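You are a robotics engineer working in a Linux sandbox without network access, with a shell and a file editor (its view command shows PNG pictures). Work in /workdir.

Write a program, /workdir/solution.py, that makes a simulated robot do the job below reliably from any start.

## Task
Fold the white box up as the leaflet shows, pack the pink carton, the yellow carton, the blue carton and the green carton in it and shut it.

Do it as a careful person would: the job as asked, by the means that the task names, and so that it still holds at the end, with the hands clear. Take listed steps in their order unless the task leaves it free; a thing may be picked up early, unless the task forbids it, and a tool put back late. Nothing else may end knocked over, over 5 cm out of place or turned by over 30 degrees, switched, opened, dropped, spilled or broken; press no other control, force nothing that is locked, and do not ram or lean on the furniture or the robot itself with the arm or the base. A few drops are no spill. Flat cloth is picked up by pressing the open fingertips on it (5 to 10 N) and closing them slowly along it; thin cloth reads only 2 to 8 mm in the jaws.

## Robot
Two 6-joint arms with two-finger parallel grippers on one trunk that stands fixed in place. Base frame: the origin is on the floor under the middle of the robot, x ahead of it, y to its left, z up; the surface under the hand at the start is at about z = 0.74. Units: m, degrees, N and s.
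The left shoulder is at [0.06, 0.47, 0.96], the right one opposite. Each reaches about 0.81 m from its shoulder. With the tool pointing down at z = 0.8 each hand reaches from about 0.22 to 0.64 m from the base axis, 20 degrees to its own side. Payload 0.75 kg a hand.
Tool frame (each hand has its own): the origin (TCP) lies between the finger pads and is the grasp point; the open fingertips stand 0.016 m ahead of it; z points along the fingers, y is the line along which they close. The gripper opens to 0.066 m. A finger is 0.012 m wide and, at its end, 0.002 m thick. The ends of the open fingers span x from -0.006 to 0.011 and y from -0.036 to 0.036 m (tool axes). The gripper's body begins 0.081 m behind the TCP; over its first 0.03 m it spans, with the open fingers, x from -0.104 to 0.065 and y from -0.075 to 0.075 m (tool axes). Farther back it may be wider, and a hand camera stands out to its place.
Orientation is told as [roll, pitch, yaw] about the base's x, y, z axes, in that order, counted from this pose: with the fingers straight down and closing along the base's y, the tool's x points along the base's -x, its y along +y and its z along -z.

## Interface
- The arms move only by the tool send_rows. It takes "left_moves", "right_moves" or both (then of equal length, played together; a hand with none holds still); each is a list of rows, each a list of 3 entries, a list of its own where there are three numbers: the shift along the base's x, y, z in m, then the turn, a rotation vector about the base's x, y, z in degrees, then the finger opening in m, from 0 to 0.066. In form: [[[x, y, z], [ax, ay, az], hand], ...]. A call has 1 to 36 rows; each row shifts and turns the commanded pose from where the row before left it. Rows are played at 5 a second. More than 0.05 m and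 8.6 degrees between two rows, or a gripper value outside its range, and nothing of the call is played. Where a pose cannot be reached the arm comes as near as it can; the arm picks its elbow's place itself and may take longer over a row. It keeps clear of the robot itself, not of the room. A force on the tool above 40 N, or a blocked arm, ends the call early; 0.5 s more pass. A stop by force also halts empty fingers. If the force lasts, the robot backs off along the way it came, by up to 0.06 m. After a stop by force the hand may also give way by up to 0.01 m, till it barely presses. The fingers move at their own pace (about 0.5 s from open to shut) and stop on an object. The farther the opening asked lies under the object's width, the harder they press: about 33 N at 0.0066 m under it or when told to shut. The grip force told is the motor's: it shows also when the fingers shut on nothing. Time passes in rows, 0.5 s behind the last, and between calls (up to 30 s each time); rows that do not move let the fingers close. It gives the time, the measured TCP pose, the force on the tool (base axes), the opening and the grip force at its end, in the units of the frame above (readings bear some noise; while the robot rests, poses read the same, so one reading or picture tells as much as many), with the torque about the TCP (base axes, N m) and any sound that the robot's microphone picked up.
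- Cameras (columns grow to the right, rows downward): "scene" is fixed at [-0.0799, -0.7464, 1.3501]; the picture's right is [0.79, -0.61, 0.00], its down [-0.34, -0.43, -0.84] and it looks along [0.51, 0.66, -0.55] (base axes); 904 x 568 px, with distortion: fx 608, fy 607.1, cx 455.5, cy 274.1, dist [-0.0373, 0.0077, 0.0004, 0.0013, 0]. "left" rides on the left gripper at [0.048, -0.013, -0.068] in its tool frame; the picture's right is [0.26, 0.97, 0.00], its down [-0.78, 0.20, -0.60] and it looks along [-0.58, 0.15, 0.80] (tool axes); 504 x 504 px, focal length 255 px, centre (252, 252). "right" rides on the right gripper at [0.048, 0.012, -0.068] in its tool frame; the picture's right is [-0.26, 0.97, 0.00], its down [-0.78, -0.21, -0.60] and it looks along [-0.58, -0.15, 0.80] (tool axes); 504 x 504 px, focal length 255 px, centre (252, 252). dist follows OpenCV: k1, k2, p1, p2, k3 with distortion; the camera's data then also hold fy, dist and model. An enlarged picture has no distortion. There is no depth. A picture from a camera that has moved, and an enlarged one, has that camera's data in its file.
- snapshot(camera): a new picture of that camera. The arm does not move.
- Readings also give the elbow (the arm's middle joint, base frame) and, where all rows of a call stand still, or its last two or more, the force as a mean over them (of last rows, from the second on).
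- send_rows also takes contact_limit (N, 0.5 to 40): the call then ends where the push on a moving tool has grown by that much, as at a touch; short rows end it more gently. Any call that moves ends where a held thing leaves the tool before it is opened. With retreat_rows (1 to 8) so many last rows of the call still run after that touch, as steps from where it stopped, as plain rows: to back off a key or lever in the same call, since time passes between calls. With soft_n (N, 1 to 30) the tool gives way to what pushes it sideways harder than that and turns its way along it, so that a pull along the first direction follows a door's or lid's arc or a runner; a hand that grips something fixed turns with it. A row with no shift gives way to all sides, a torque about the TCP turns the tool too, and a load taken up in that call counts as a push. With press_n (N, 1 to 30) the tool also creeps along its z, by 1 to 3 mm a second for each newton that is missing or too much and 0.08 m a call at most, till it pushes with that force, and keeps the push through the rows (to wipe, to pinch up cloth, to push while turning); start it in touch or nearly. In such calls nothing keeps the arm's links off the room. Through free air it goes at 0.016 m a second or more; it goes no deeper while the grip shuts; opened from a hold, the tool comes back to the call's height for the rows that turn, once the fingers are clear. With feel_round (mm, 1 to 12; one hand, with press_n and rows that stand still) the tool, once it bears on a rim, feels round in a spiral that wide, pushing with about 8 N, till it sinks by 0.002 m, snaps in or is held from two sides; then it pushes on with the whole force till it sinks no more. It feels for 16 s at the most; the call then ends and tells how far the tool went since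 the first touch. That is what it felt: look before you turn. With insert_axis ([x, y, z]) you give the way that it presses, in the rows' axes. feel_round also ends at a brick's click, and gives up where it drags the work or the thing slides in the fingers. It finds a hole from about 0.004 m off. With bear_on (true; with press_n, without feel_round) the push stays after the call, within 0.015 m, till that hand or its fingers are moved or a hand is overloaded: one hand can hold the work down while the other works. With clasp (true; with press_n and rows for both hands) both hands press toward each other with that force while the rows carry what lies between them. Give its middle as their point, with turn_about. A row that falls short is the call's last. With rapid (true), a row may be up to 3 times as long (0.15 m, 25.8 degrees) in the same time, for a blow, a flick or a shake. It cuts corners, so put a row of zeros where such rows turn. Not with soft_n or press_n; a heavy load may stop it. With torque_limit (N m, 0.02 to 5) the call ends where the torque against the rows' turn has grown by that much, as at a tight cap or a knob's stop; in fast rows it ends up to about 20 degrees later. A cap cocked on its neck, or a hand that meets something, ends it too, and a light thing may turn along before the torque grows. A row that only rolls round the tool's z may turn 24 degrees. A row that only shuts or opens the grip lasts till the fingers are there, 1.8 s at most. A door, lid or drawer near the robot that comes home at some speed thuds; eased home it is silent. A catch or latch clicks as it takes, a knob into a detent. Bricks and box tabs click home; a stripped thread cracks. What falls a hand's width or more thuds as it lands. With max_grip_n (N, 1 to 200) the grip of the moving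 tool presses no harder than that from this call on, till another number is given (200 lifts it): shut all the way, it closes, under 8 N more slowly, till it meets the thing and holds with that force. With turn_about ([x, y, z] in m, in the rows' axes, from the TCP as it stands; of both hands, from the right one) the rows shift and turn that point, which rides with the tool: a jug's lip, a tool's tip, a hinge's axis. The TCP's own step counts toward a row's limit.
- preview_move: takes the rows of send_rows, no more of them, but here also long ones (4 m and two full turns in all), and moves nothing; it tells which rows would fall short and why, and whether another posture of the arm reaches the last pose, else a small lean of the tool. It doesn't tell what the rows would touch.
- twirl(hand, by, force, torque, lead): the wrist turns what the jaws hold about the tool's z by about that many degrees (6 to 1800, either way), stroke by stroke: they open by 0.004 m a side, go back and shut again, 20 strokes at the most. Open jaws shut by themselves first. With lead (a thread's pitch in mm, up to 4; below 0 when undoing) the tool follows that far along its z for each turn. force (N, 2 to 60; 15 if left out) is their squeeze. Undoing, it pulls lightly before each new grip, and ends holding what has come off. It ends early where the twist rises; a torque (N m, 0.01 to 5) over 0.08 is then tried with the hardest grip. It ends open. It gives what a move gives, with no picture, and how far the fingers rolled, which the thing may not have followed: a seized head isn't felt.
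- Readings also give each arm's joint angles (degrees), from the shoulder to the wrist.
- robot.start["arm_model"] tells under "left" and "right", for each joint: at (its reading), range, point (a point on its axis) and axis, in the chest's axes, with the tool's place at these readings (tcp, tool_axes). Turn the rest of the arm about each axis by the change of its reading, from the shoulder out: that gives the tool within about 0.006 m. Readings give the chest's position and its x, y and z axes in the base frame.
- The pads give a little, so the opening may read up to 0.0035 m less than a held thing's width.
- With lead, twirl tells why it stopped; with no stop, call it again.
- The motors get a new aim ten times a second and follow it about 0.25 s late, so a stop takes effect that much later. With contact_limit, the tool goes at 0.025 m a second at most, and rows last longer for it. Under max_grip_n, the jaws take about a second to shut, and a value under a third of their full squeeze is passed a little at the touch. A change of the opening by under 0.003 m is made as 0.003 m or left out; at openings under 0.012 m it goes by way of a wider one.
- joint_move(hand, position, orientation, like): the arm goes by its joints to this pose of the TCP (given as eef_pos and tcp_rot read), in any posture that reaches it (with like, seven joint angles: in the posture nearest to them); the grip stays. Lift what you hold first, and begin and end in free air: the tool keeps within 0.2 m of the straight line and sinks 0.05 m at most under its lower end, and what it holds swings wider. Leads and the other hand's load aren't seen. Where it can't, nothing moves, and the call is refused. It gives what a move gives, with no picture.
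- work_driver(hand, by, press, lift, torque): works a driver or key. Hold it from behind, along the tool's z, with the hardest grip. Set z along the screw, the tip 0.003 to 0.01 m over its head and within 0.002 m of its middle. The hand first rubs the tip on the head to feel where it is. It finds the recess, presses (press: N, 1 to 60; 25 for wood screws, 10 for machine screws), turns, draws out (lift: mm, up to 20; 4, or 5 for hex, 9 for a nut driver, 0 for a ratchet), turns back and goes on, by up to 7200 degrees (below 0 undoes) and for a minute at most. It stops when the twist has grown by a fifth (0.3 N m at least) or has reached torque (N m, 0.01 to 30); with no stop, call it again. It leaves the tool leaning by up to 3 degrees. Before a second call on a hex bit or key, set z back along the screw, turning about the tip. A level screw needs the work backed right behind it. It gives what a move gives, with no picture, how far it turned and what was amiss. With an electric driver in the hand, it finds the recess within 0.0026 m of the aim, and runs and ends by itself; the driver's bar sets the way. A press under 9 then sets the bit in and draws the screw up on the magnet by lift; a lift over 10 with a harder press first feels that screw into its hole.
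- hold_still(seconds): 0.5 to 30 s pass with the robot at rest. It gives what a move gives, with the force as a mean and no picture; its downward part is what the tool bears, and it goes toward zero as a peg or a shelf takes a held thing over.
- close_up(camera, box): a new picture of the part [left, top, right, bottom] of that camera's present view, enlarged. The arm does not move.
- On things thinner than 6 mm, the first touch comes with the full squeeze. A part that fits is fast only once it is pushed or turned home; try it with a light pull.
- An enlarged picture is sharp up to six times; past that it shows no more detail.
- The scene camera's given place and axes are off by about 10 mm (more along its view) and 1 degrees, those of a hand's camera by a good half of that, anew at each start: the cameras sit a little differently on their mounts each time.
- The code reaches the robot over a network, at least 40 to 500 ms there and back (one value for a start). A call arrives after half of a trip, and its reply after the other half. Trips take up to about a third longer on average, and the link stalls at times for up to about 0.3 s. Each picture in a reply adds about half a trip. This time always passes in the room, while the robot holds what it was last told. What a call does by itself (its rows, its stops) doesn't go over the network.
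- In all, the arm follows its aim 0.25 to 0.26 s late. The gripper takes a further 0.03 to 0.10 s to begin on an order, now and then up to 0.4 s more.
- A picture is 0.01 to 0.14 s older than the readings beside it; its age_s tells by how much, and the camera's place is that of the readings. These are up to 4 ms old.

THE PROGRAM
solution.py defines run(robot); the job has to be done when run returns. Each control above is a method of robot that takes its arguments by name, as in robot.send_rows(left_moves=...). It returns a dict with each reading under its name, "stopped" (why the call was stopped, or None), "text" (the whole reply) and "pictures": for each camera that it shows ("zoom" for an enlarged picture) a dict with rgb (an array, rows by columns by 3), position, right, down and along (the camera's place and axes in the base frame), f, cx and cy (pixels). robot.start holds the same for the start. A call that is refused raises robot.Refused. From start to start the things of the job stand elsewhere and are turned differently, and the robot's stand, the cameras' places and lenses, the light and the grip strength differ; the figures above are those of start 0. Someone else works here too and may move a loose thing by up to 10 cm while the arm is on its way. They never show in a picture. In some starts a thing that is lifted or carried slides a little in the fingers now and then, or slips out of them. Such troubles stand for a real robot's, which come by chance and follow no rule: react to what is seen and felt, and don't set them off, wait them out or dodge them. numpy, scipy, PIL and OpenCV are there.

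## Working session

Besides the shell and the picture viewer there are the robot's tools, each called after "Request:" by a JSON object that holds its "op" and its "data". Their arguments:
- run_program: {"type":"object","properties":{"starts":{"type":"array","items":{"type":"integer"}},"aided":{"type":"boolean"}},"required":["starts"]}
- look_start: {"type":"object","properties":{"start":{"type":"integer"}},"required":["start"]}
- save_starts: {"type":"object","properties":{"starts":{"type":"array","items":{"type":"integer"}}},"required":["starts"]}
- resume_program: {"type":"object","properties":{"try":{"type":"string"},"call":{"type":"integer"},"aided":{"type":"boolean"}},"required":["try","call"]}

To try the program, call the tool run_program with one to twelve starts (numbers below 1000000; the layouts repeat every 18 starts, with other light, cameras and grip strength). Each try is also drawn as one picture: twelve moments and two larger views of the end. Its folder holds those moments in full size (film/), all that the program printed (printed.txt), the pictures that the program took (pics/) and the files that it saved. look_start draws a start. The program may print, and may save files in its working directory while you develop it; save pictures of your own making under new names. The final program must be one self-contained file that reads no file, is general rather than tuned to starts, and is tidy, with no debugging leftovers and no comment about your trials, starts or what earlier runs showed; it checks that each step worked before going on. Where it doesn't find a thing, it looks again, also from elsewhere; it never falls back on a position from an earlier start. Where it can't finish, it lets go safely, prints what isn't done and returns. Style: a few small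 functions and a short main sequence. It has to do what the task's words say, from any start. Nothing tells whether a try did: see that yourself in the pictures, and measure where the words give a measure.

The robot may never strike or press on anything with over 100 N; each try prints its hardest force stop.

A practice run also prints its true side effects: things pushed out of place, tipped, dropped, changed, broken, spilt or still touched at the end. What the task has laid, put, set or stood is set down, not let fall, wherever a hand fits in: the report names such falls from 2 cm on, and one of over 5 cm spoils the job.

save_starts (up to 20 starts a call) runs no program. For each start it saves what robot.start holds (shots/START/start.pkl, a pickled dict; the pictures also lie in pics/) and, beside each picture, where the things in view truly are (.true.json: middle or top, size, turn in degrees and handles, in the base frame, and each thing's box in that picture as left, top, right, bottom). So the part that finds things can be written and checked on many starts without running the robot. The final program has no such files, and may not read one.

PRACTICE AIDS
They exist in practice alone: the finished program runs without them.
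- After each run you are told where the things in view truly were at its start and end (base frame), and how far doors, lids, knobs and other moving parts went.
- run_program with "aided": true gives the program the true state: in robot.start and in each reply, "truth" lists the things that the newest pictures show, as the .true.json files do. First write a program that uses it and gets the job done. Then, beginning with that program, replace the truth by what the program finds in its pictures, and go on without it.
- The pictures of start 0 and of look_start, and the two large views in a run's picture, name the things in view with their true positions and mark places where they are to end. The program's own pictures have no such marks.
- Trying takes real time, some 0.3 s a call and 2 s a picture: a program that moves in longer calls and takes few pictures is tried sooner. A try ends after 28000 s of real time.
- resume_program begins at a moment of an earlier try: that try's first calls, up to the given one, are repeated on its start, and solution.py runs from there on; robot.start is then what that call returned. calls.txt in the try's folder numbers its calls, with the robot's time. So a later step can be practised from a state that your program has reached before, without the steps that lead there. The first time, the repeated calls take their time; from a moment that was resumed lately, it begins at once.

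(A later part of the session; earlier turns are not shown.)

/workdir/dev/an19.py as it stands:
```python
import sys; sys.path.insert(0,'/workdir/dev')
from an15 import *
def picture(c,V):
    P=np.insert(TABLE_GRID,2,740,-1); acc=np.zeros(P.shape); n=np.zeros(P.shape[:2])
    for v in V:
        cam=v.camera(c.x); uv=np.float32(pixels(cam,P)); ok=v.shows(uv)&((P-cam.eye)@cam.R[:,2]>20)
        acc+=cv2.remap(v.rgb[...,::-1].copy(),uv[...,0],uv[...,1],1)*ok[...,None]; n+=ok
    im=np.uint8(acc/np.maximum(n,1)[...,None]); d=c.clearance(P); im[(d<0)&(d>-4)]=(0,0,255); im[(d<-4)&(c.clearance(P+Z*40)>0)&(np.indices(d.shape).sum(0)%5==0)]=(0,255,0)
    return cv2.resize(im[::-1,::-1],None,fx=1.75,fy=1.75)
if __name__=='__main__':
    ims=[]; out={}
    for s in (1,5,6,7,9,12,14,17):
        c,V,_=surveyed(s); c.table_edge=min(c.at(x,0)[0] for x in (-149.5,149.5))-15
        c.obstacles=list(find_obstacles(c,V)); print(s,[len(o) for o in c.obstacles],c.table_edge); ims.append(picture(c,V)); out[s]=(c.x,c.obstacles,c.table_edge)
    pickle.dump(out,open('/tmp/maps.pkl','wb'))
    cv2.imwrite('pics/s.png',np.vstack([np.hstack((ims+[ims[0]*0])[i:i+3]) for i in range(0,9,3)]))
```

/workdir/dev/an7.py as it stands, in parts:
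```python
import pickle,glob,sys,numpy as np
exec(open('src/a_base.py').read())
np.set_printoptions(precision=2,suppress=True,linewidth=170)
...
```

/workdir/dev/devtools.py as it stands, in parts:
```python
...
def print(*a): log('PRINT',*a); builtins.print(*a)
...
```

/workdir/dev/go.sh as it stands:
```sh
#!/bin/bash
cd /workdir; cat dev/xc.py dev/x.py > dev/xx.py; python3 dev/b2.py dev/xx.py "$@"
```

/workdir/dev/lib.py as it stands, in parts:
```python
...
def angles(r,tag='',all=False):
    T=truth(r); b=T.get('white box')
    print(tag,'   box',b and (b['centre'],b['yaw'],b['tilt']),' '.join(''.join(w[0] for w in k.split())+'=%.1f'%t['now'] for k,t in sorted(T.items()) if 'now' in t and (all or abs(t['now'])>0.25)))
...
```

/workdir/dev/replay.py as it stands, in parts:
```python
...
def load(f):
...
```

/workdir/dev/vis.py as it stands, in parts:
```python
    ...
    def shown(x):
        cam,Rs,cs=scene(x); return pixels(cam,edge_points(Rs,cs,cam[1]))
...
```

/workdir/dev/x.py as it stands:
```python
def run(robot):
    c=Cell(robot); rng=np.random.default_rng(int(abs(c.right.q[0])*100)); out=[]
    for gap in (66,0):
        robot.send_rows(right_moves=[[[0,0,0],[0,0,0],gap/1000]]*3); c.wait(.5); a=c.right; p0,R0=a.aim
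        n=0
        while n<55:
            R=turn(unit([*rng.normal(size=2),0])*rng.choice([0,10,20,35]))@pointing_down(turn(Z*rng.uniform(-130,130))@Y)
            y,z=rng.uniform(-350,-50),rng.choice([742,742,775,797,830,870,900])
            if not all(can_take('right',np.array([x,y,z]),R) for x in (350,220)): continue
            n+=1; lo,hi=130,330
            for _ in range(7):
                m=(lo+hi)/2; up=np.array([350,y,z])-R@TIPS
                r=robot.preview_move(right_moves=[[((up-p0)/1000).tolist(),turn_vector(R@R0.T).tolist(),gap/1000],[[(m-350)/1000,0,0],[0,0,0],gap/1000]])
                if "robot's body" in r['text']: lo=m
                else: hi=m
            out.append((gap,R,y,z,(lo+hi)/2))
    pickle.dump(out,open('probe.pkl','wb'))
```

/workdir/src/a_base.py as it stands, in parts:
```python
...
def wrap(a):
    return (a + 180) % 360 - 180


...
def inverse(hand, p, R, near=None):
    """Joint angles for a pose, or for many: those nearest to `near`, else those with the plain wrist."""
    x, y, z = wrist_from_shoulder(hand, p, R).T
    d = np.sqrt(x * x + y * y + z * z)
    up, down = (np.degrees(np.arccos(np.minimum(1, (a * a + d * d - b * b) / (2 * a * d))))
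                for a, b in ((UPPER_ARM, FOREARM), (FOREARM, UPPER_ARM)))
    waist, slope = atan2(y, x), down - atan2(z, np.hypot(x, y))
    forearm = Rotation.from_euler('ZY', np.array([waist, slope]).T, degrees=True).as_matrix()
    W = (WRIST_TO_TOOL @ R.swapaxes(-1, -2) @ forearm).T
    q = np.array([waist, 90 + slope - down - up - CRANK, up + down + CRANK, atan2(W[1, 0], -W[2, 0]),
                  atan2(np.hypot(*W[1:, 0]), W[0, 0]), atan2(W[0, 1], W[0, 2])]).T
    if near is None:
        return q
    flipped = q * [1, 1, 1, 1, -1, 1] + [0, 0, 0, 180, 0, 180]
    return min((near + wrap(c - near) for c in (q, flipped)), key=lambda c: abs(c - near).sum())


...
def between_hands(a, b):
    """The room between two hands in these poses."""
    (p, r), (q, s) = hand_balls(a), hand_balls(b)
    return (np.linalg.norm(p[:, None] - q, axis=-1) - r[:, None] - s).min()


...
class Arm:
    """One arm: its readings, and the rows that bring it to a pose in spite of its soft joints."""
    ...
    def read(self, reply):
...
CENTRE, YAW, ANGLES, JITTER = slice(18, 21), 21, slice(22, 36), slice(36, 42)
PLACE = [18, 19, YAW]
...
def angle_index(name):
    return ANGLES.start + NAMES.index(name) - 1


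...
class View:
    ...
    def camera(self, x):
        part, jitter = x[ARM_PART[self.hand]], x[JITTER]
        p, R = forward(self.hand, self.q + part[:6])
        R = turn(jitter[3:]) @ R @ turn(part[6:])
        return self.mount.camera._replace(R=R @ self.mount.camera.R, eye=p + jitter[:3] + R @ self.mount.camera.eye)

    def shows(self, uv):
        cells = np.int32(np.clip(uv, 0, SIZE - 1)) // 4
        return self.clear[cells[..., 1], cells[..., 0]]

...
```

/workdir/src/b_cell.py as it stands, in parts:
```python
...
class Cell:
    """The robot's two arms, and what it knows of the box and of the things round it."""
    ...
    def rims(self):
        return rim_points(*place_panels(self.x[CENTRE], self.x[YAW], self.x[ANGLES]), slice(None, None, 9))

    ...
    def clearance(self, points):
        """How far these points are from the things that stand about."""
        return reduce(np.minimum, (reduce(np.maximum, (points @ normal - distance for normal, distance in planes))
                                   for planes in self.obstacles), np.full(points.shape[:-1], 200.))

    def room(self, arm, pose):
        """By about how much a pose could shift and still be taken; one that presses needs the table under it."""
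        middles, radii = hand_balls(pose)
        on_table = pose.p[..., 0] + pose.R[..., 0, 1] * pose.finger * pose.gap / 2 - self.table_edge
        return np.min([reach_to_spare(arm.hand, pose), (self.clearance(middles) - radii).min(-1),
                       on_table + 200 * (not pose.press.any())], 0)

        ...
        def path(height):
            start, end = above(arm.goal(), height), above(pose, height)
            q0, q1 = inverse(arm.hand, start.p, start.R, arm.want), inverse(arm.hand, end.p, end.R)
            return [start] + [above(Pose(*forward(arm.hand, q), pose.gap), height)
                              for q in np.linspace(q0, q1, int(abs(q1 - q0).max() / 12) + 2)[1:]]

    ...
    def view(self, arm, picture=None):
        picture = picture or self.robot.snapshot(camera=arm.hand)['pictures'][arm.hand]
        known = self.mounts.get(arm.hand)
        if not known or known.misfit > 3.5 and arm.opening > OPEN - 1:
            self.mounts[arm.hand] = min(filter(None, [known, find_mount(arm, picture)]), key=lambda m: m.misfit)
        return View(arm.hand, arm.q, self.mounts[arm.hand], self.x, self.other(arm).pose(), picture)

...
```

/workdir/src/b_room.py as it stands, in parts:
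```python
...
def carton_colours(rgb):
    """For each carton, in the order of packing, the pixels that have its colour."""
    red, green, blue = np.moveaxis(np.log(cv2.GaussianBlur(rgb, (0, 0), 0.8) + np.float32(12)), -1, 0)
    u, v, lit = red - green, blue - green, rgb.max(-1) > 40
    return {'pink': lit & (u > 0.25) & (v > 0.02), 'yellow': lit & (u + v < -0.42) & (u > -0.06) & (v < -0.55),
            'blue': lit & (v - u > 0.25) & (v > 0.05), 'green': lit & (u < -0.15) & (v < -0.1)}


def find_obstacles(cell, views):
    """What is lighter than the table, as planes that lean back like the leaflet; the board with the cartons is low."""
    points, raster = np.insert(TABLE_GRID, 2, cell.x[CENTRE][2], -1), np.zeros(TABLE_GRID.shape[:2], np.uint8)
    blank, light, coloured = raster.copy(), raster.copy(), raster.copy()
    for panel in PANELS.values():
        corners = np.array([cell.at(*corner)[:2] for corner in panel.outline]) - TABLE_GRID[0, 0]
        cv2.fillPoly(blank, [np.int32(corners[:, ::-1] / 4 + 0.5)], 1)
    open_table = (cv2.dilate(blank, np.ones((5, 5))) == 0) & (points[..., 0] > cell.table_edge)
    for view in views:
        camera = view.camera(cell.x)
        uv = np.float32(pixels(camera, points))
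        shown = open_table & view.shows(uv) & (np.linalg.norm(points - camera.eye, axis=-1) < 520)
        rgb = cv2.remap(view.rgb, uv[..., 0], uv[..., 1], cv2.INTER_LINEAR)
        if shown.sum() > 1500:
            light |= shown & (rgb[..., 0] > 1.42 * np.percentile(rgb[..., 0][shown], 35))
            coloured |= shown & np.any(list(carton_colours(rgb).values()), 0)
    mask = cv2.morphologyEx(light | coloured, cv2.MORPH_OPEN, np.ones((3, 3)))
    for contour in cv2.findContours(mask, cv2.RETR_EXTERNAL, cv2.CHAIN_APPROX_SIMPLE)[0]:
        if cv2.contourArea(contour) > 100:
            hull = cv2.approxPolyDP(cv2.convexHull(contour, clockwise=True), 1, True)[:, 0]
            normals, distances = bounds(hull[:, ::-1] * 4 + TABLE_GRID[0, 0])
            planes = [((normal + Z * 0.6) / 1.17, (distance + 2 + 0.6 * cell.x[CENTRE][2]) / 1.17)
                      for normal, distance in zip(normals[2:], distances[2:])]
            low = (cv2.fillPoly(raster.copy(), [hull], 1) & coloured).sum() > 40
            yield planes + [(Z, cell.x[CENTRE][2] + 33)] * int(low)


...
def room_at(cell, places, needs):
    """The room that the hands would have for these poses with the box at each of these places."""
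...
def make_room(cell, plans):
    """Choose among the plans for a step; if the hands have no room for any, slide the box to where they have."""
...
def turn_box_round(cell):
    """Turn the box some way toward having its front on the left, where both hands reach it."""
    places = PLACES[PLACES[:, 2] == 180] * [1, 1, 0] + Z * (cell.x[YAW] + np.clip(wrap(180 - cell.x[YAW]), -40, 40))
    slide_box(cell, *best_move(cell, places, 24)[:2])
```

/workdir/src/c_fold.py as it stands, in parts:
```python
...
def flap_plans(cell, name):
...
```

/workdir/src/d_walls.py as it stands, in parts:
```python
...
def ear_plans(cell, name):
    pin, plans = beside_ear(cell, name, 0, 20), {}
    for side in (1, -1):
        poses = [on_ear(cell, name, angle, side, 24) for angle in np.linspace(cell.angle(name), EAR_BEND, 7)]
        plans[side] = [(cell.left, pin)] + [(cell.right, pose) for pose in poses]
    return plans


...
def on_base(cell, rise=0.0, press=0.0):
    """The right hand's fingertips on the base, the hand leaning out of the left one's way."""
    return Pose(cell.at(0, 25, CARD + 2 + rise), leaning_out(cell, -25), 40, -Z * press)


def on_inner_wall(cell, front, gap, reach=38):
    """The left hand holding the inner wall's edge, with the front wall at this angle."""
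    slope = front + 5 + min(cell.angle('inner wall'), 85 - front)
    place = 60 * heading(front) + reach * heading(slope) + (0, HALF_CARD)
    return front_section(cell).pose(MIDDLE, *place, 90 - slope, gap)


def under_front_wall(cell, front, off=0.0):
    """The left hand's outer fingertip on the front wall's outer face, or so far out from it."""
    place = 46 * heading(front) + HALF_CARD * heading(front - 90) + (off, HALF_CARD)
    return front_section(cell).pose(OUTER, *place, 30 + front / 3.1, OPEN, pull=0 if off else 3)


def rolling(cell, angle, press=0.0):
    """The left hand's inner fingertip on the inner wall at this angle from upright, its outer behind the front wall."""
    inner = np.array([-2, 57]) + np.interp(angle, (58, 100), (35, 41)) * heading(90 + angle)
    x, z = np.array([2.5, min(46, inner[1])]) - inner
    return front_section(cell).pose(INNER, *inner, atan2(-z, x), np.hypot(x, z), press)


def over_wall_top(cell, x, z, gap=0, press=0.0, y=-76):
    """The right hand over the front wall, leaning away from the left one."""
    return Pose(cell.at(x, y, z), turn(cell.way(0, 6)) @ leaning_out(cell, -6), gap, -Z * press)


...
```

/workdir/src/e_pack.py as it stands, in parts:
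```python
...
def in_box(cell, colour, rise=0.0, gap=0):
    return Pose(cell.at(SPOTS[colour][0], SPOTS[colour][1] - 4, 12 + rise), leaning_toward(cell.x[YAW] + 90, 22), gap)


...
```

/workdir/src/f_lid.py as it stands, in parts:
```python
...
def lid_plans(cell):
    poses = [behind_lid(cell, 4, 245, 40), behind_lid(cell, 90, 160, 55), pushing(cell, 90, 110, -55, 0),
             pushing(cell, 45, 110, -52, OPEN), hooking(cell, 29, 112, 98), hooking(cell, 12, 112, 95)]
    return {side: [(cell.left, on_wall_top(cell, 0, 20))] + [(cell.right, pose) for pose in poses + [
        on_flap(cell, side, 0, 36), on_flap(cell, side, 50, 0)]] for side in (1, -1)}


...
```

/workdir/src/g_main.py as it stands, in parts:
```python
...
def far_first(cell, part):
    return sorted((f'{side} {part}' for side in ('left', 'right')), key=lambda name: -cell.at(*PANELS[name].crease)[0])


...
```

View /workdir/pics/s.png

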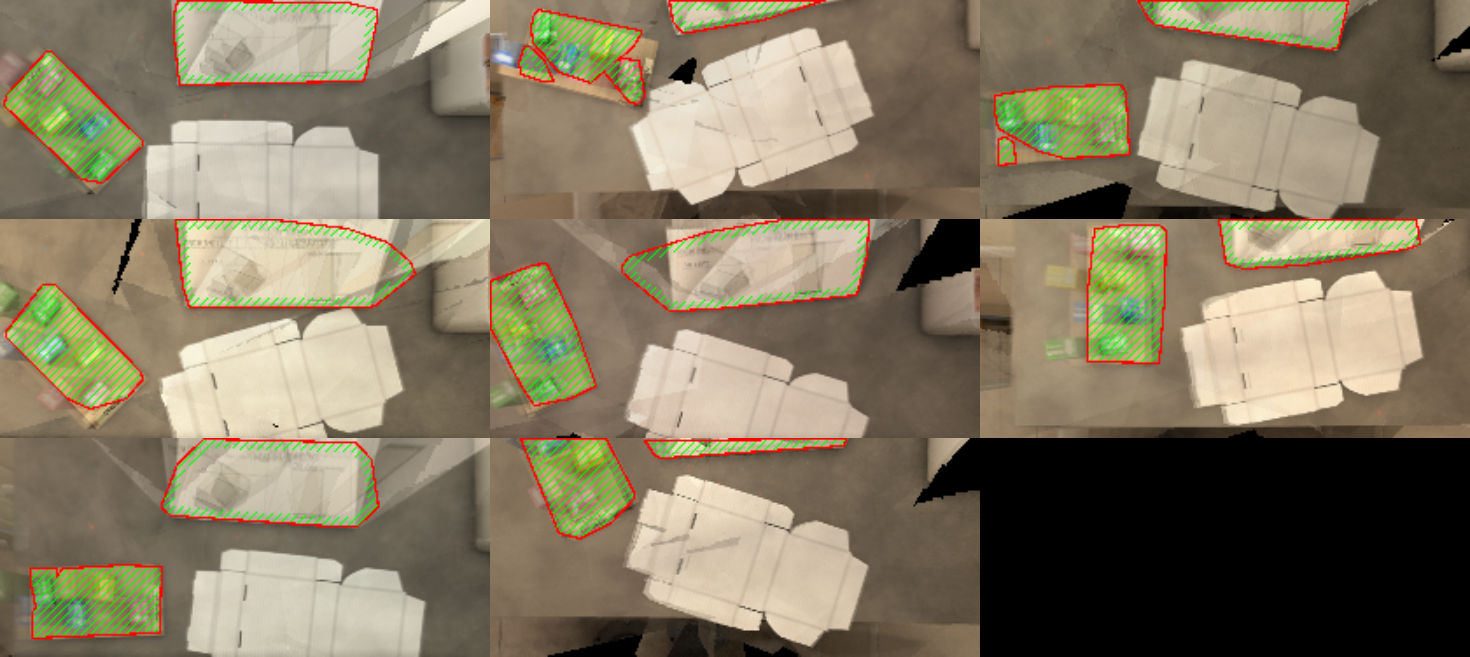

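```bash
cd /workdir && python3 - <<'E'
p='src/b_room.py'; s=open(p).read()
s=s.replace('''        shown = open_table & view.shows(uv) & (np.linalg.norm(points - camera.eye, axis=-1) < 520)
        rgb = cv2.remap(view.rgb, uv[..., 0], uv[..., 1], cv2.INTER_LINEAR)
        if shown.sum() > 1500:
            light |= shown & (rgb[..., 0] > 1.42 * np.percentile(rgb[..., 0][shown], 35))
            coloured |= shown & np.any(list(carton_colours(rgb).values()), 0)
''','''        shown = open_table & view.shows(uv) & (np.linalg.norm(points - camera.eye, axis=-1) < 620)
        rgb = cv2.remap(cv2.blur(view.rgb, (3, 3)), uv[..., 0], uv[..., 1], cv2.INTER_LINEAR)
        if shown.sum() > 1500:
            red, warmth = rgb[..., 0], (rgb[..., 0] + 8.) / (rgb[..., 2] + 8.)
            table = np.percentile(red[shown], 35)
            light |= shown & ((red > 1.45 * table) | (red > 0.9 * table) & (warmth > 1.17 * np.median(warmth[shown])))
            coloured |= shown & np.any(list(carton_colours(rgb).values()), 0)
''').replace('"""What is lighter than the table, as','"""What is lighter or browner than the table, as')
open(p,'w').write(s)
E
export OMP_NUM_THREADS=1 OPENBLAS_NUM_THREADS=1; python3 dev/an19.py
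cat > dev/an20.py <<'E'
import sys; sys.path.insert(0,'/workdir/dev')
import replay; from replay import *
import builtins
G=replay.__dict__
def fake_slide(c,grip,place):
    print('     %s -> %s %s'%(c.x[PLACE].round(),place.round(),'drag'*int(grip.press.any())),end=''); c.x[PLACE]=place; print(' box %.0f'%c.clearance(c.rims()).min())
G['slide_box']=fake_slide
M=pickle.load(open('/tmp/maps.pkl','rb'))
for s in map(int,sys.argv[1:]):
    S=pickle.load(open('shots/%d/start.pkl'%s,'rb')); c=Cell.__new__(Cell); c.left,c.right=c.arms=[Arm(h,S) for h in ('left','right')]
    c.x,c.obstacles,c.table_edge=M[s]; c.x=c.x.copy(); print('start',s,c.x[PLACE].round(),'edge %.0f'%c.table_edge); t0=time.time()
    def step(tag,plans):
        k=make_room(c,plans); r=room_at(c,c.x[PLACE][None],plans()[k])[0]
        if r<8: print('  ',tag,k,'%.0f'%r,[(a.hand[0],round(float(c.room(a,p)))) for a,p in plans()[k]])
    def setA(n,a): c.x[angle_index(n)]=a
    def flap(n,angles):
        for a in angles[:-1]: setA(n,a); step(n+str(a),lambda:flap_plans(c,n))
        setA(n,angles[-1])
    for n in far_first(c,'side'):
        flap(n,(0,25,60,80))
        while abs(wrap(c.x[YAW]-180))>=45: turn_box_round(c)
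    for n in far_first(c,'front ear')+far_first(c,'back ear'):
        step(n,lambda:ear_plans(c,n))
        if s==1: print(n,[(k,round(min(between_hands(v[0][1],p) for _,p in v[1:]))) for k,v in ear_plans(c,n).items()])
        setA(n,88)
    flap('inner wall',(0,25,60)); l,r=c.left,c.right
    step('raise',lambda:{0:[(r,on_base(c,0,28))]+[(l,p) for p in (on_inner_wall(c,0,40),on_inner_wall(c,52,0),under_front_wall(c,16,20),under_front_wall(c,87))]})
    setA('front wall',50)
    step('lock',lambda:{0:[(r,on_base(c,0,28)),(r,over_wall_top(c,80,57,0,26)),(l,rolling(c,58)),(l,rolling(c,150)),(l,under_front_wall(c,44,20))]})
    setA('front wall',90); setA('wall top',90); setA('inner wall',90)
    for n in far_first(c,'lid wing'): flap(n,(0,25,60,95))
    flap('lid flap',(0,25,70))
    step('pack',lambda:{0:[(l,in_box(c,e,0,50)) for e in SPOTS]})
    step('lid',lambda:lid_plans(c)); print('  %.0fs'%(time.time()-t0))
E
python3 dev/an20.py 1 5 7 12 14 17
```

```text
r True r True l True l False l True 1 [5, 7, 10] 107.27739837932495
r True r True l True l True l False 5 [6, 9] 295.83201746864506
r True r True l True l True l False 6 [5, 7, 8] 226.97507800353634
r True r True l True l True l False 7 [7, 11] 135.03239810932968
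r True r True l True l False l False 9 [9, 8, 9] 110.80497155228156
r True r True l True l False l False 12 [7, 10] 231.73296001693546
r True r True l False l True l False 14 [5, 8, 6] 119.69141126320025
r True r True l True l False l False 17 [4, 4, 11] 274.9693463620664
start 1 [ 272. -132.  180.] edge 107
     [ 272. -132.  180.] -> [ 380. -130.  172.]  box 10
     [ 380. -130.  172.] -> [ 330. -210.  156.]  box 12
left front ear [(1, 40), (-1, 68)]
     [ 330. -210.  156.] -> [ 370. -150.  172.]  box 18
right front ear [(1, 68), (-1, 40)]
   left back ear 1 5 [('l', 5), ('r', 23), ('r', 40), ('r', 33), ('r', 28), ('r', 32), ('r', 40), ('r', 23)]
left back ear [(1, 178), (-1, 142)]
     [ 370. -150.  172.] -> [ 380. -250.  180.]  box 6
right back ear [(1, 142), (-1, 178)]
     [ 380. -250.  180.] -> [360. -80. 172.]  box 7
     [360. -80. 172.] -> [360. -60. 180.]  box 7
     [360. -60. 180.] -> [360. -60. 172.]  box 32
     [360. -60. 172.] -> [ 260. -320.  156.]  box 107
     [ 260. -320.  156.] -> [ 260. -320.  156.]  box 107
     [ 260. -320.  156.] -> [ 260. -320.  156.]  box 107
     [ 260. -320.  156.] -> [ 260. -320.  156.]  box 107
     [ 260. -320.  156.] -> [ 250. -320.  156.]  box 116
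     [ 250. -320.  156.] -> [ 250. -320.  156.]  box 116
     [ 250. -320.  156.] -> [ 250. -320.  156.]  box 116
     [ 250. -320.  156.] -> [ 250. -320.  156.]  box 116
     [ 250. -320.  156.] -> [ 270. -310.  204.]  box 20
     [ 270. -310.  204.] -> [330. -60. 188.]  box 34
     [330. -60. 188.] -> [ 330. -110.  180.]  box 64
  16s
start 5 [ 451. -263.   20.] edge 296
   right side0 ((96.5, 55), -1) 5 [('r', 12), ('r', 5)]
   right side25 ((96.5, 55), -1) 6 [('r', 14), ('r', 6)]
     [ 451. -263.   20.] -> [ 440. -270.   60.]  box 20
     [ 440. -270.   60.] -> [ 430. -270.  100.]  box 27
     [ 430. -270.  100.] -> [ 420. -270.  140.]  box 28
     [ 420. -270.  140.] -> [ 390. -260.  164.]  box 86
     [ 390. -260.  164.] -> [ 410. -250.  188.]  box 76
     [ 410. -250.  188.] -> [ 350. -110.  188.]  box 28
     [ 350. -110.  188.] -> [370. -40. 172.]  box 7
   lock 0 6 [('r', 60), ('r', 6), ('l', 28), ('l', 8), ('l', 26)]
     [370. -40. 172.] -> [ 260. -320.  156.]  box 200
     [ 260. -320.  156.] -> [ 260. -320.  156.]  box 200
     [ 260. -320.  156.] -> [ 260. -320.  156.]  box 200
     [ 260. -320.  156.] -> [ 260. -320.  156.]  box 200
     [ 260. -320.  156.] -> [ 250. -320.  156.]  box 200
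     [ 250. -320.  156.] -> [ 250. -320.  156.]  box 200
     [ 250. -320.  156.] -> [ 250. -320.  156.]  box 200
     [ 250. -320.  156.] -> [ 250. -320.  156.]  box 200
     [ 250. -320.  156.] -> [ 350. -320.  188.]  box 183
     [ 350. -320.  188.] -> [340. -60. 188.]  box 32
     [340. -60. 188.] -> [ 390. -150.  188.]  box 83
  10s
start 7 [ 295. -179.  195.] edge 135
     [ 295. -179.  195.] -> [ 360. -180.  164.]  box 1
   right side0 ((96.5, -55), 1) 4 [('r', 4), ('r', 60)]
   right side25 ((96.5, -55), 1) 7 [('r', 7), ('r', 60)]
     [ 360. -180.  164.] -> [ 310. -230.  164.]  box 37
     [ 310. -230.  164.] -> [ 350. -160.  164.]  box 11
     [ 350. -160.  164.] -> [ 320. -230.  164.]  box 28
     [ 320. -230.  164.] -> [ 370. -180.  164.]  box -7
   right back ear -1 -5 [('l', -2), ('r', -5), ('r', 3), ('r', 17), ('r', 16), ('r', 16), ('r', 19), ('r', 12)]
   inner wall0 ((0, -141.5), 1) 7 [('r', 7), ('r', 43)]
   inner wall25 ((0, -141.5), 1) 8 [('r', 8), ('r', 43)]
     [ 370. -180.  164.] -> [310. -90. 164.]  box 11
     [310. -90. 164.] -> [330. -80. 180.]  box 12
   left lid wing0 ((-92.2, 200), 1) 6 [('r', 6), ('r', 52)]
   left lid wing25 ((-92.2, 200), 1) 8 [('r', 8), ('r', 53)]
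     [330. -80. 180.] -> [ 260. -320.  156.]  box 87
     [ 260. -320.  156.] -> [ 260. -320.  156.]  box 87
     [ 260. -320.  156.] -> [ 260. -320.  156.]  box 87
     [ 260. -320.  156.] -> [ 260. -320.  156.]  box 87
     [ 260. -320.  156.] -> [ 250. -320.  156.]  box 96
     [ 250. -320.  156.] -> [ 250. -320.  156.]  box 96
     [ 250. -320.  156.] -> [ 250. -320.  156.]  box 96
     [ 250. -320.  156.] -> [ 250. -320.  156.]  box 96
     [ 250. -320.  156.] -> [ 330. -250.  188.]  box 12
     [ 330. -250.  188.] -> [330. -60. 188.]  box 20
     [330. -60. 188.] -> [ 330. -110.  180.]  box 48
  16s
start 12 [ 394. -270.  191.] edge 232
   right front ear -1 5 [('l', 5), ('r', 10), ('r', 29), ('r', 54), ('r', 55), ('r', 57), ('r', 54), ('r', 39)]
   right back ear 1 5 [('l', 5), ('r', 35), ('r', 43), ('r', 50), ('r', 55), ('r', 56), ('r', 54), ('r', 48)]
     [ 394. -270.  191.] -> [ 290. -170.  196.]  box 16
     [ 290. -170.  196.] -> [ 320. -100.  180.]  box -2
   lock 0 2 [('r', 55), ('r', 8), ('l', 13), ('l', 2), ('l', 5)]
     [ 320. -100.  180.] -> [ 260. -320.  156.]  box 176
     [ 260. -320.  156.] -> [ 260. -320.  156.]  box 176
     [ 260. -320.  156.] -> [ 260. -320.  156.]  box 176
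     [ 260. -320.  156.] -> [ 260. -320.  156.]  box 176
     [ 260. -320.  156.] -> [ 250. -320.  156.]  box 178
     [ 250. -320.  156.] -> [ 250. -320.  156.]  box 178
     [ 250. -320.  156.] -> [ 250. -320.  156.]  box 178
     [ 250. -320.  156.] -> [ 250. -320.  156.]  box 178
     [ 250. -320.  156.] -> [ 310. -320.  196.]  box 129
     [ 310. -320.  196.] -> [290. -70. 156.]  box 2
   pack 0 3 [('l', 4), ('l', 3), ('l', 28), ('l', 30)]
     [290. -70. 156.] -> [ 320. -120.  172.]  box 24
  11s
start 14 [ 283. -232.  174.] edge 120
     [ 283. -232.  174.] -> [ 380. -190.  172.]  box 5
     [ 380. -190.  172.] -> [ 330. -250.  156.]  box 15
     [ 330. -250.  156.] -> [ 370. -200.  172.]  box 14
   left back ear 1 5 [('l', 5), ('r', 16), ('r', 33), ('r', 30), ('r', 24), ('r', 27), ('r', 38), ('r', 20)]
     [ 370. -200.  172.] -> [ 360. -300.  188.]  box 9
     [ 360. -300.  188.] -> [ 270. -180.  196.]  box 20
     [ 270. -180.  196.] -> [ 300. -120.  188.]  box 23
   lock 0 2 [('r', 56), ('r', 2), ('l', 28), ('l', 6), ('l', 5)]
     [ 300. -120.  188.] -> [ 260. -320.  156.]  box 102
     [ 260. -320.  156.] -> [ 260. -320.  156.]  box 102
     [ 260. -320.  156.] -> [ 260. -320.  156.]  box 102
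     [ 260. -320.  156.] -> [ 260. -320.  156.]  box 102
     [ 260. -320.  156.] -> [ 260. -310.  156.]  box 103
     [ 260. -310.  156.] -> [ 260. -310.  156.]  box 103
     [ 260. -310.  156.] -> [ 260. -310.  156.]  box 103
     [ 260. -310.  156.] -> [ 260. -310.  156.]  box 103
   right lid wing25 ((92.2, 200), 1) -46 [('r', -46), ('r', -30)]
     [ 260. -310.  156.] -> [ 270. -310.  204.]  box 57
     [ 270. -310.  204.] -> [310. -70. 180.]  box 12
     [310. -70. 180.] -> [ 330. -110.  180.]  box 46
  14s
start 17 [ 433. -124.  163.] edge 275
     [ 433. -124.  163.] -> [ 350. -200.  164.]  box 94
     [ 350. -200.  164.] -> [ 380. -190.  172.]  box 75
     [ 380. -190.  172.] -> [ 400. -190.  180.]  box 71
     [ 400. -190.  180.] -> [350. -90. 180.]  box 74
     [350. -90. 180.] -> [360. -60. 180.]  box 81
   lock 0 5 [('r', 60), ('r', 5), ('l', 60), ('l', 11), ('l', 60)]
     [360. -60. 180.] -> [ 260. -320.  156.]  box 161
     [ 260. -320.  156.] -> [ 260. -320.  156.]  box 161
     [ 260. -320.  156.] -> [ 260. -320.  156.]  box 161
     [ 260. -320.  156.] -> [ 260. -320.  156.]  box 161
     [ 260. -320.  156.] -> [ 250. -320.  156.]  box 165
     [ 250. -320.  156.] -> [ 250. -320.  156.]  box 165
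     [ 250. -320.  156.] -> [ 250. -320.  156.]  box 165
     [ 250. -320.  156.] -> [ 250. -320.  156.]  box 165
     [ 250. -320.  156.] -> [ 340. -320.  188.]  box 86
     [ 340. -320.  188.] -> [330. -60. 188.]  box 103
     [330. -60. 188.] -> [ 370. -140.  188.]  box 121
  15s<string>:102: RuntimeWarning: invalid value encountered in arccos
```

View /workdir/pics/s.png

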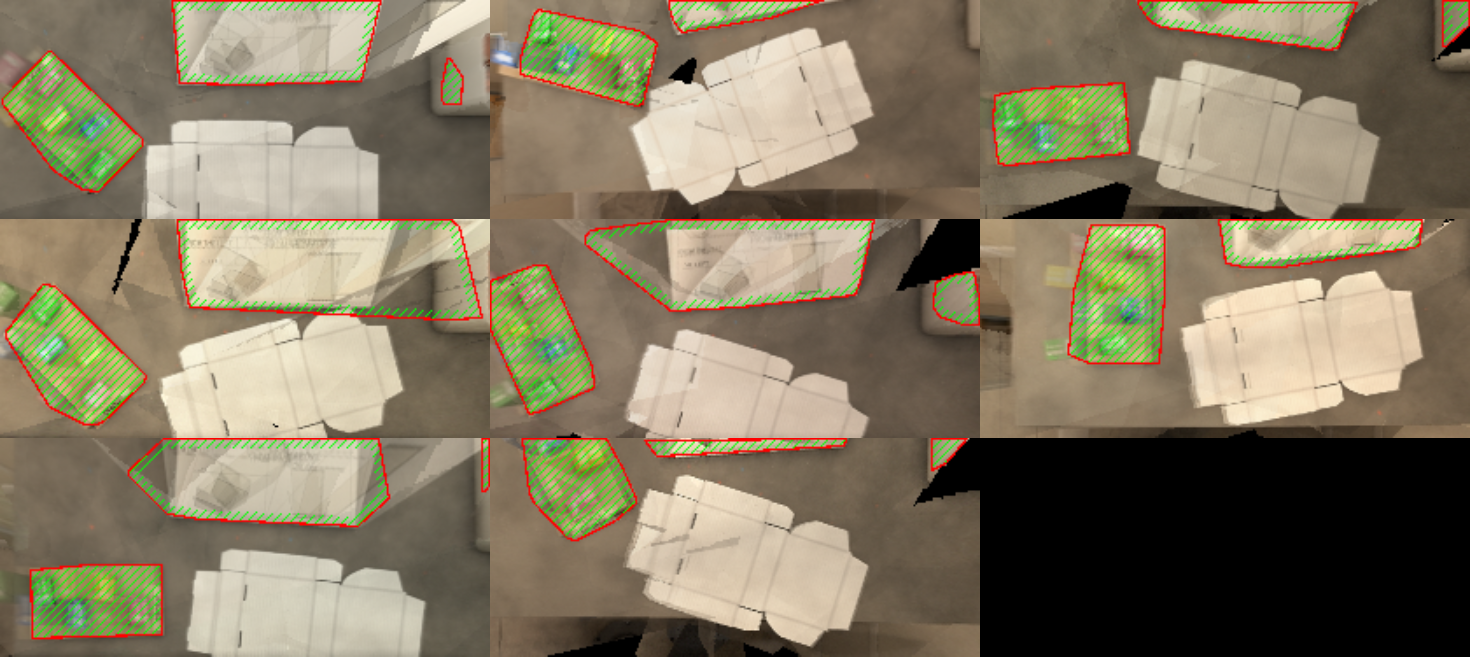

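```bash
cd /workdir && python3 - <<'E'
p='src/b_room.py'; s=open(p).read()
s=s.replace('''    blank, light, coloured = raster.copy(), raster.copy(), raster.copy()
''','''    blank, votes, coloured = raster.copy(), np.zeros(raster.shape), raster.copy()
''')
s=s.replace('''            light |= shown & ((red > 1.45 * table) | (red > 0.9 * table) & (warmth > 1.17 * np.median(warmth[shown])))
''','''            other = (red > 1.45 * table) | (red > 0.9 * table) & (warmth > 1.17 * np.median(warmth[shown]))
            votes += shown * (other - 0.42)
''')
s=s.replace("cv2.morphologyEx(light | coloured,","cv2.morphologyEx(np.uint8(votes > 0),")
open(p,'w').write(s)
p='src/a_base.py'; s=open(p).read()
s=s.replace("np.arccos(np.minimum(1, (a * a + d * d - b * b) / (2 * a * d)))","np.arccos(np.clip((a * a + d * d - b * b) / (2 * a * d), -1, 1))")
open(p,'w').write(s)
E
export OMP_NUM_THREADS=1 OPENBLAS_NUM_THREADS=1; python3 dev/an19.py >/dev/null; python3 dev/an20.py 1 7 12 14 | cut -c1-150
```

```text
start 1 [ 272. -132.  180.] edge 107
     [ 272. -132.  180.] -> [ 380. -130.  172.]  box 10
     [ 380. -130.  172.] -> [ 320. -170.  172.]  box 45
left front ear [(1, 40), (-1, 68)]
     [ 320. -170.  172.] -> [ 370. -160.  172.]  box 18
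right front ear [(1, 68), (-1, 40)]
   left back ear 1 5 [('l', 5), ('r', 25), ('r', 42), ('r', 36), ('r', 31), ('r', 35), ('r', 44), ('r', 27)]
left back ear [(1, 178), (-1, 142)]
     [ 370. -160.  172.] -> [ 360. -290.  188.]  box 9
right back ear [(1, 142), (-1, 178)]
     [ 360. -290.  188.] -> [ 280. -150.  188.]  box 51
     [ 280. -150.  188.] -> [ 310. -100.  188.]  box 25
     [ 310. -100.  188.] -> [ 320. -100.  196.]  box 23
     [ 320. -100.  196.] -> [330. -60. 188.]  box 31
     [330. -60. 188.] -> [ 330. -110.  180.]  box 68
  8s
start 7 [ 295. -179.  195.] edge 135
     [ 295. -179.  195.] -> [ 350. -150.  156.]  box 7
     [ 350. -150.  156.] -> [ 310. -210.  156.]  box 27
     [ 310. -210.  156.] -> [ 370. -160.  172.]  box 15
   left back ear 1 5 [('l', 5), ('r', 16), ('r', 32), ('r', 28), ('r', 22), ('r', 26), ('r', 36), ('r', 18)]
     [ 370. -160.  172.] -> [ 380. -160.  172.]  box 6
   right back ear 1 4 [('l', 38), ('r', 4), ('r', 22), ('r', 44), ('r', 45), ('r', 46), ('r', 44), ('r', 27)]
     [ 380. -160.  172.] -> [ 360. -190.  172.]  box 23
     [ 360. -190.  172.] -> [ 310. -100.  172.]  box 20
     [ 310. -100.  172.] -> [340. -70. 180.]  box 17
     [340. -70. 180.] -> [ 290. -270.  204.]  box 22
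     [ 290. -270.  204.] -> [330. -60. 188.]  box 33
     [330. -60. 188.] -> [ 330. -110.  180.]  box 61
  10s
start 12 [ 394. -270.  191.] edge 232
     [ 394. -270.  191.] -> [ 280. -160.  188.]  box 17
     [ 280. -160.  188.] -> [320. -90. 180.]  box 4
     [320. -90. 180.] -> [ 360. -120.  188.]  box 24
     [ 360. -120.  188.] -> [290. -40. 140.]  box 7
     [290. -40. 140.] -> [ 320. -110.  172.]  box 34
  5s
start 14 [ 283. -232.  174.] edge 120
     [ 283. -232.  174.] -> [ 380. -190.  172.]  box 5
     [ 380. -190.  172.] -> [ 330. -250.  156.]  box 15
     [ 330. -250.  156.] -> [ 370. -200.  172.]  box 14
   left back ear 1 5 [('l', 5), ('r', 16), ('r', 33), ('r', 30), ('r', 24), ('r', 27), ('r', 38), ('r', 20)]
     [ 370. -200.  172.] -> [ 360. -300.  188.]  box 13
     [ 360. -300.  188.] -> [ 270. -180.  196.]  box 20
     [ 270. -180.  196.] -> [350. -70. 180.]  box 8
   lock 0 5 [('r', 60), ('r', 32), ('l', 22), ('l', 10), ('l', 5)]
   left lid wing0 ((-92.2, 200), 1) 5 [('r', 5), ('r', 50)]
   left lid wing25 ((-92.2, 200), 1) 6 [('r', 6), ('r', 52)]
     [350. -70. 180.] -> [ 330. -260.  196.]  box 21
     [ 330. -260.  196.] -> [310. -70. 180.]  box 12
     [310. -70. 180.] -> [ 330. -110.  180.]  box 46
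  7s
```

View /workdir/pics/s.png

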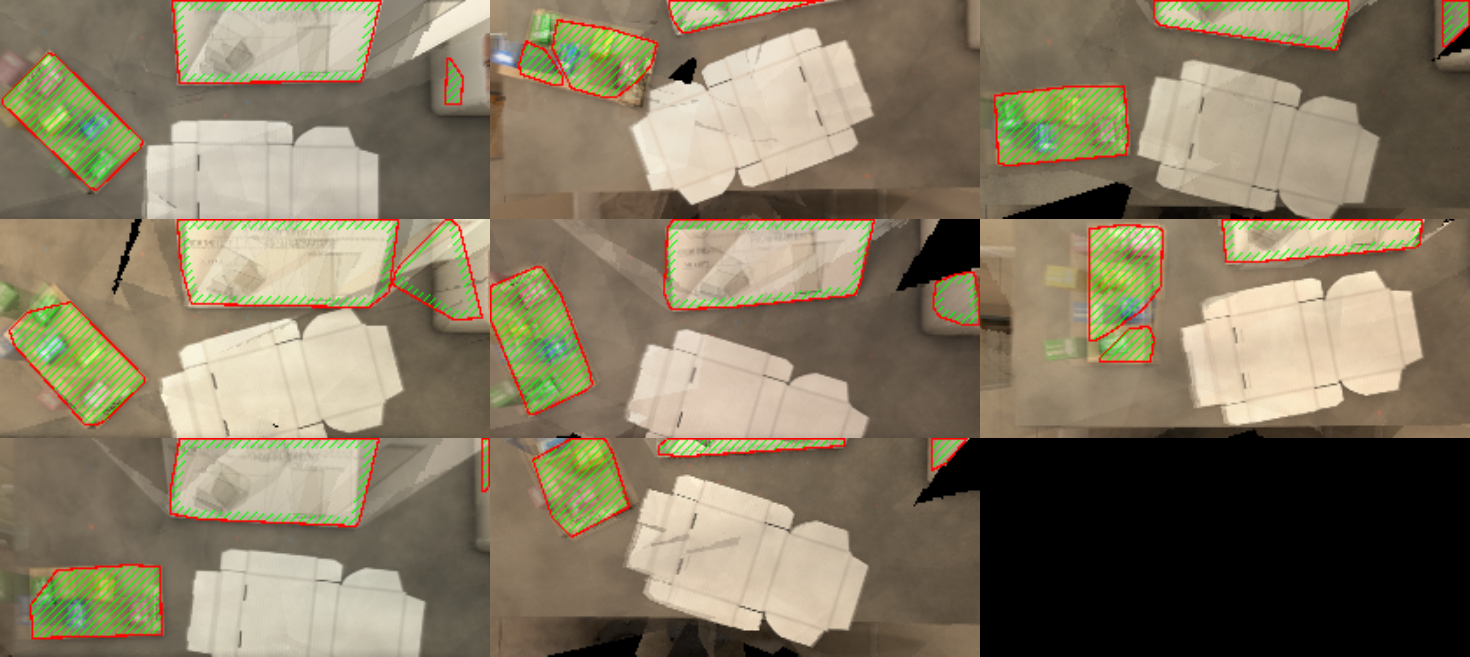

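```bash
cd /workdir && python3 - <<'E'
p='src/b_room.py'; s=open(p).read()
s=s.replace('''            other = (red > 1.45 * table) | (red > 0.9 * table) & (warmth > 1.17 * np.median(warmth[shown]))
            votes += shown * (other - 0.42)
''','''            wooden = (red > 0.9 * table) & (warmth > 1.17 * np.median(warmth[shown]))
            votes += shown * ((red > 1.45 * table) + 3 * wooden - 0.42)
''')
open(p,'w').write(s)
E
export OMP_NUM_THREADS=1 OPENBLAS_NUM_THREADS=1; python3 dev/an19.py | cut -c30-; : > dev/x.py; dev/go.sh; wc solution.py
```

```text
l True 1 [4, 5, 10] 107.27739837932495
 False 5 [6, 9] 295.83201746864506
 False 6 [5, 6, 8] 226.97507800353634
 False 7 [6, 8, 11] 135.03239810932968
l False 9 [8, 8, 9] 110.80497155228156
l False 12 [6, 9] 231.73296001693546
l False 14 [5, 7, 6] 119.69141126320025
l False 17 [6, 4, 8] 274.9693463620664
 1716 10706 86996 solution.py
```

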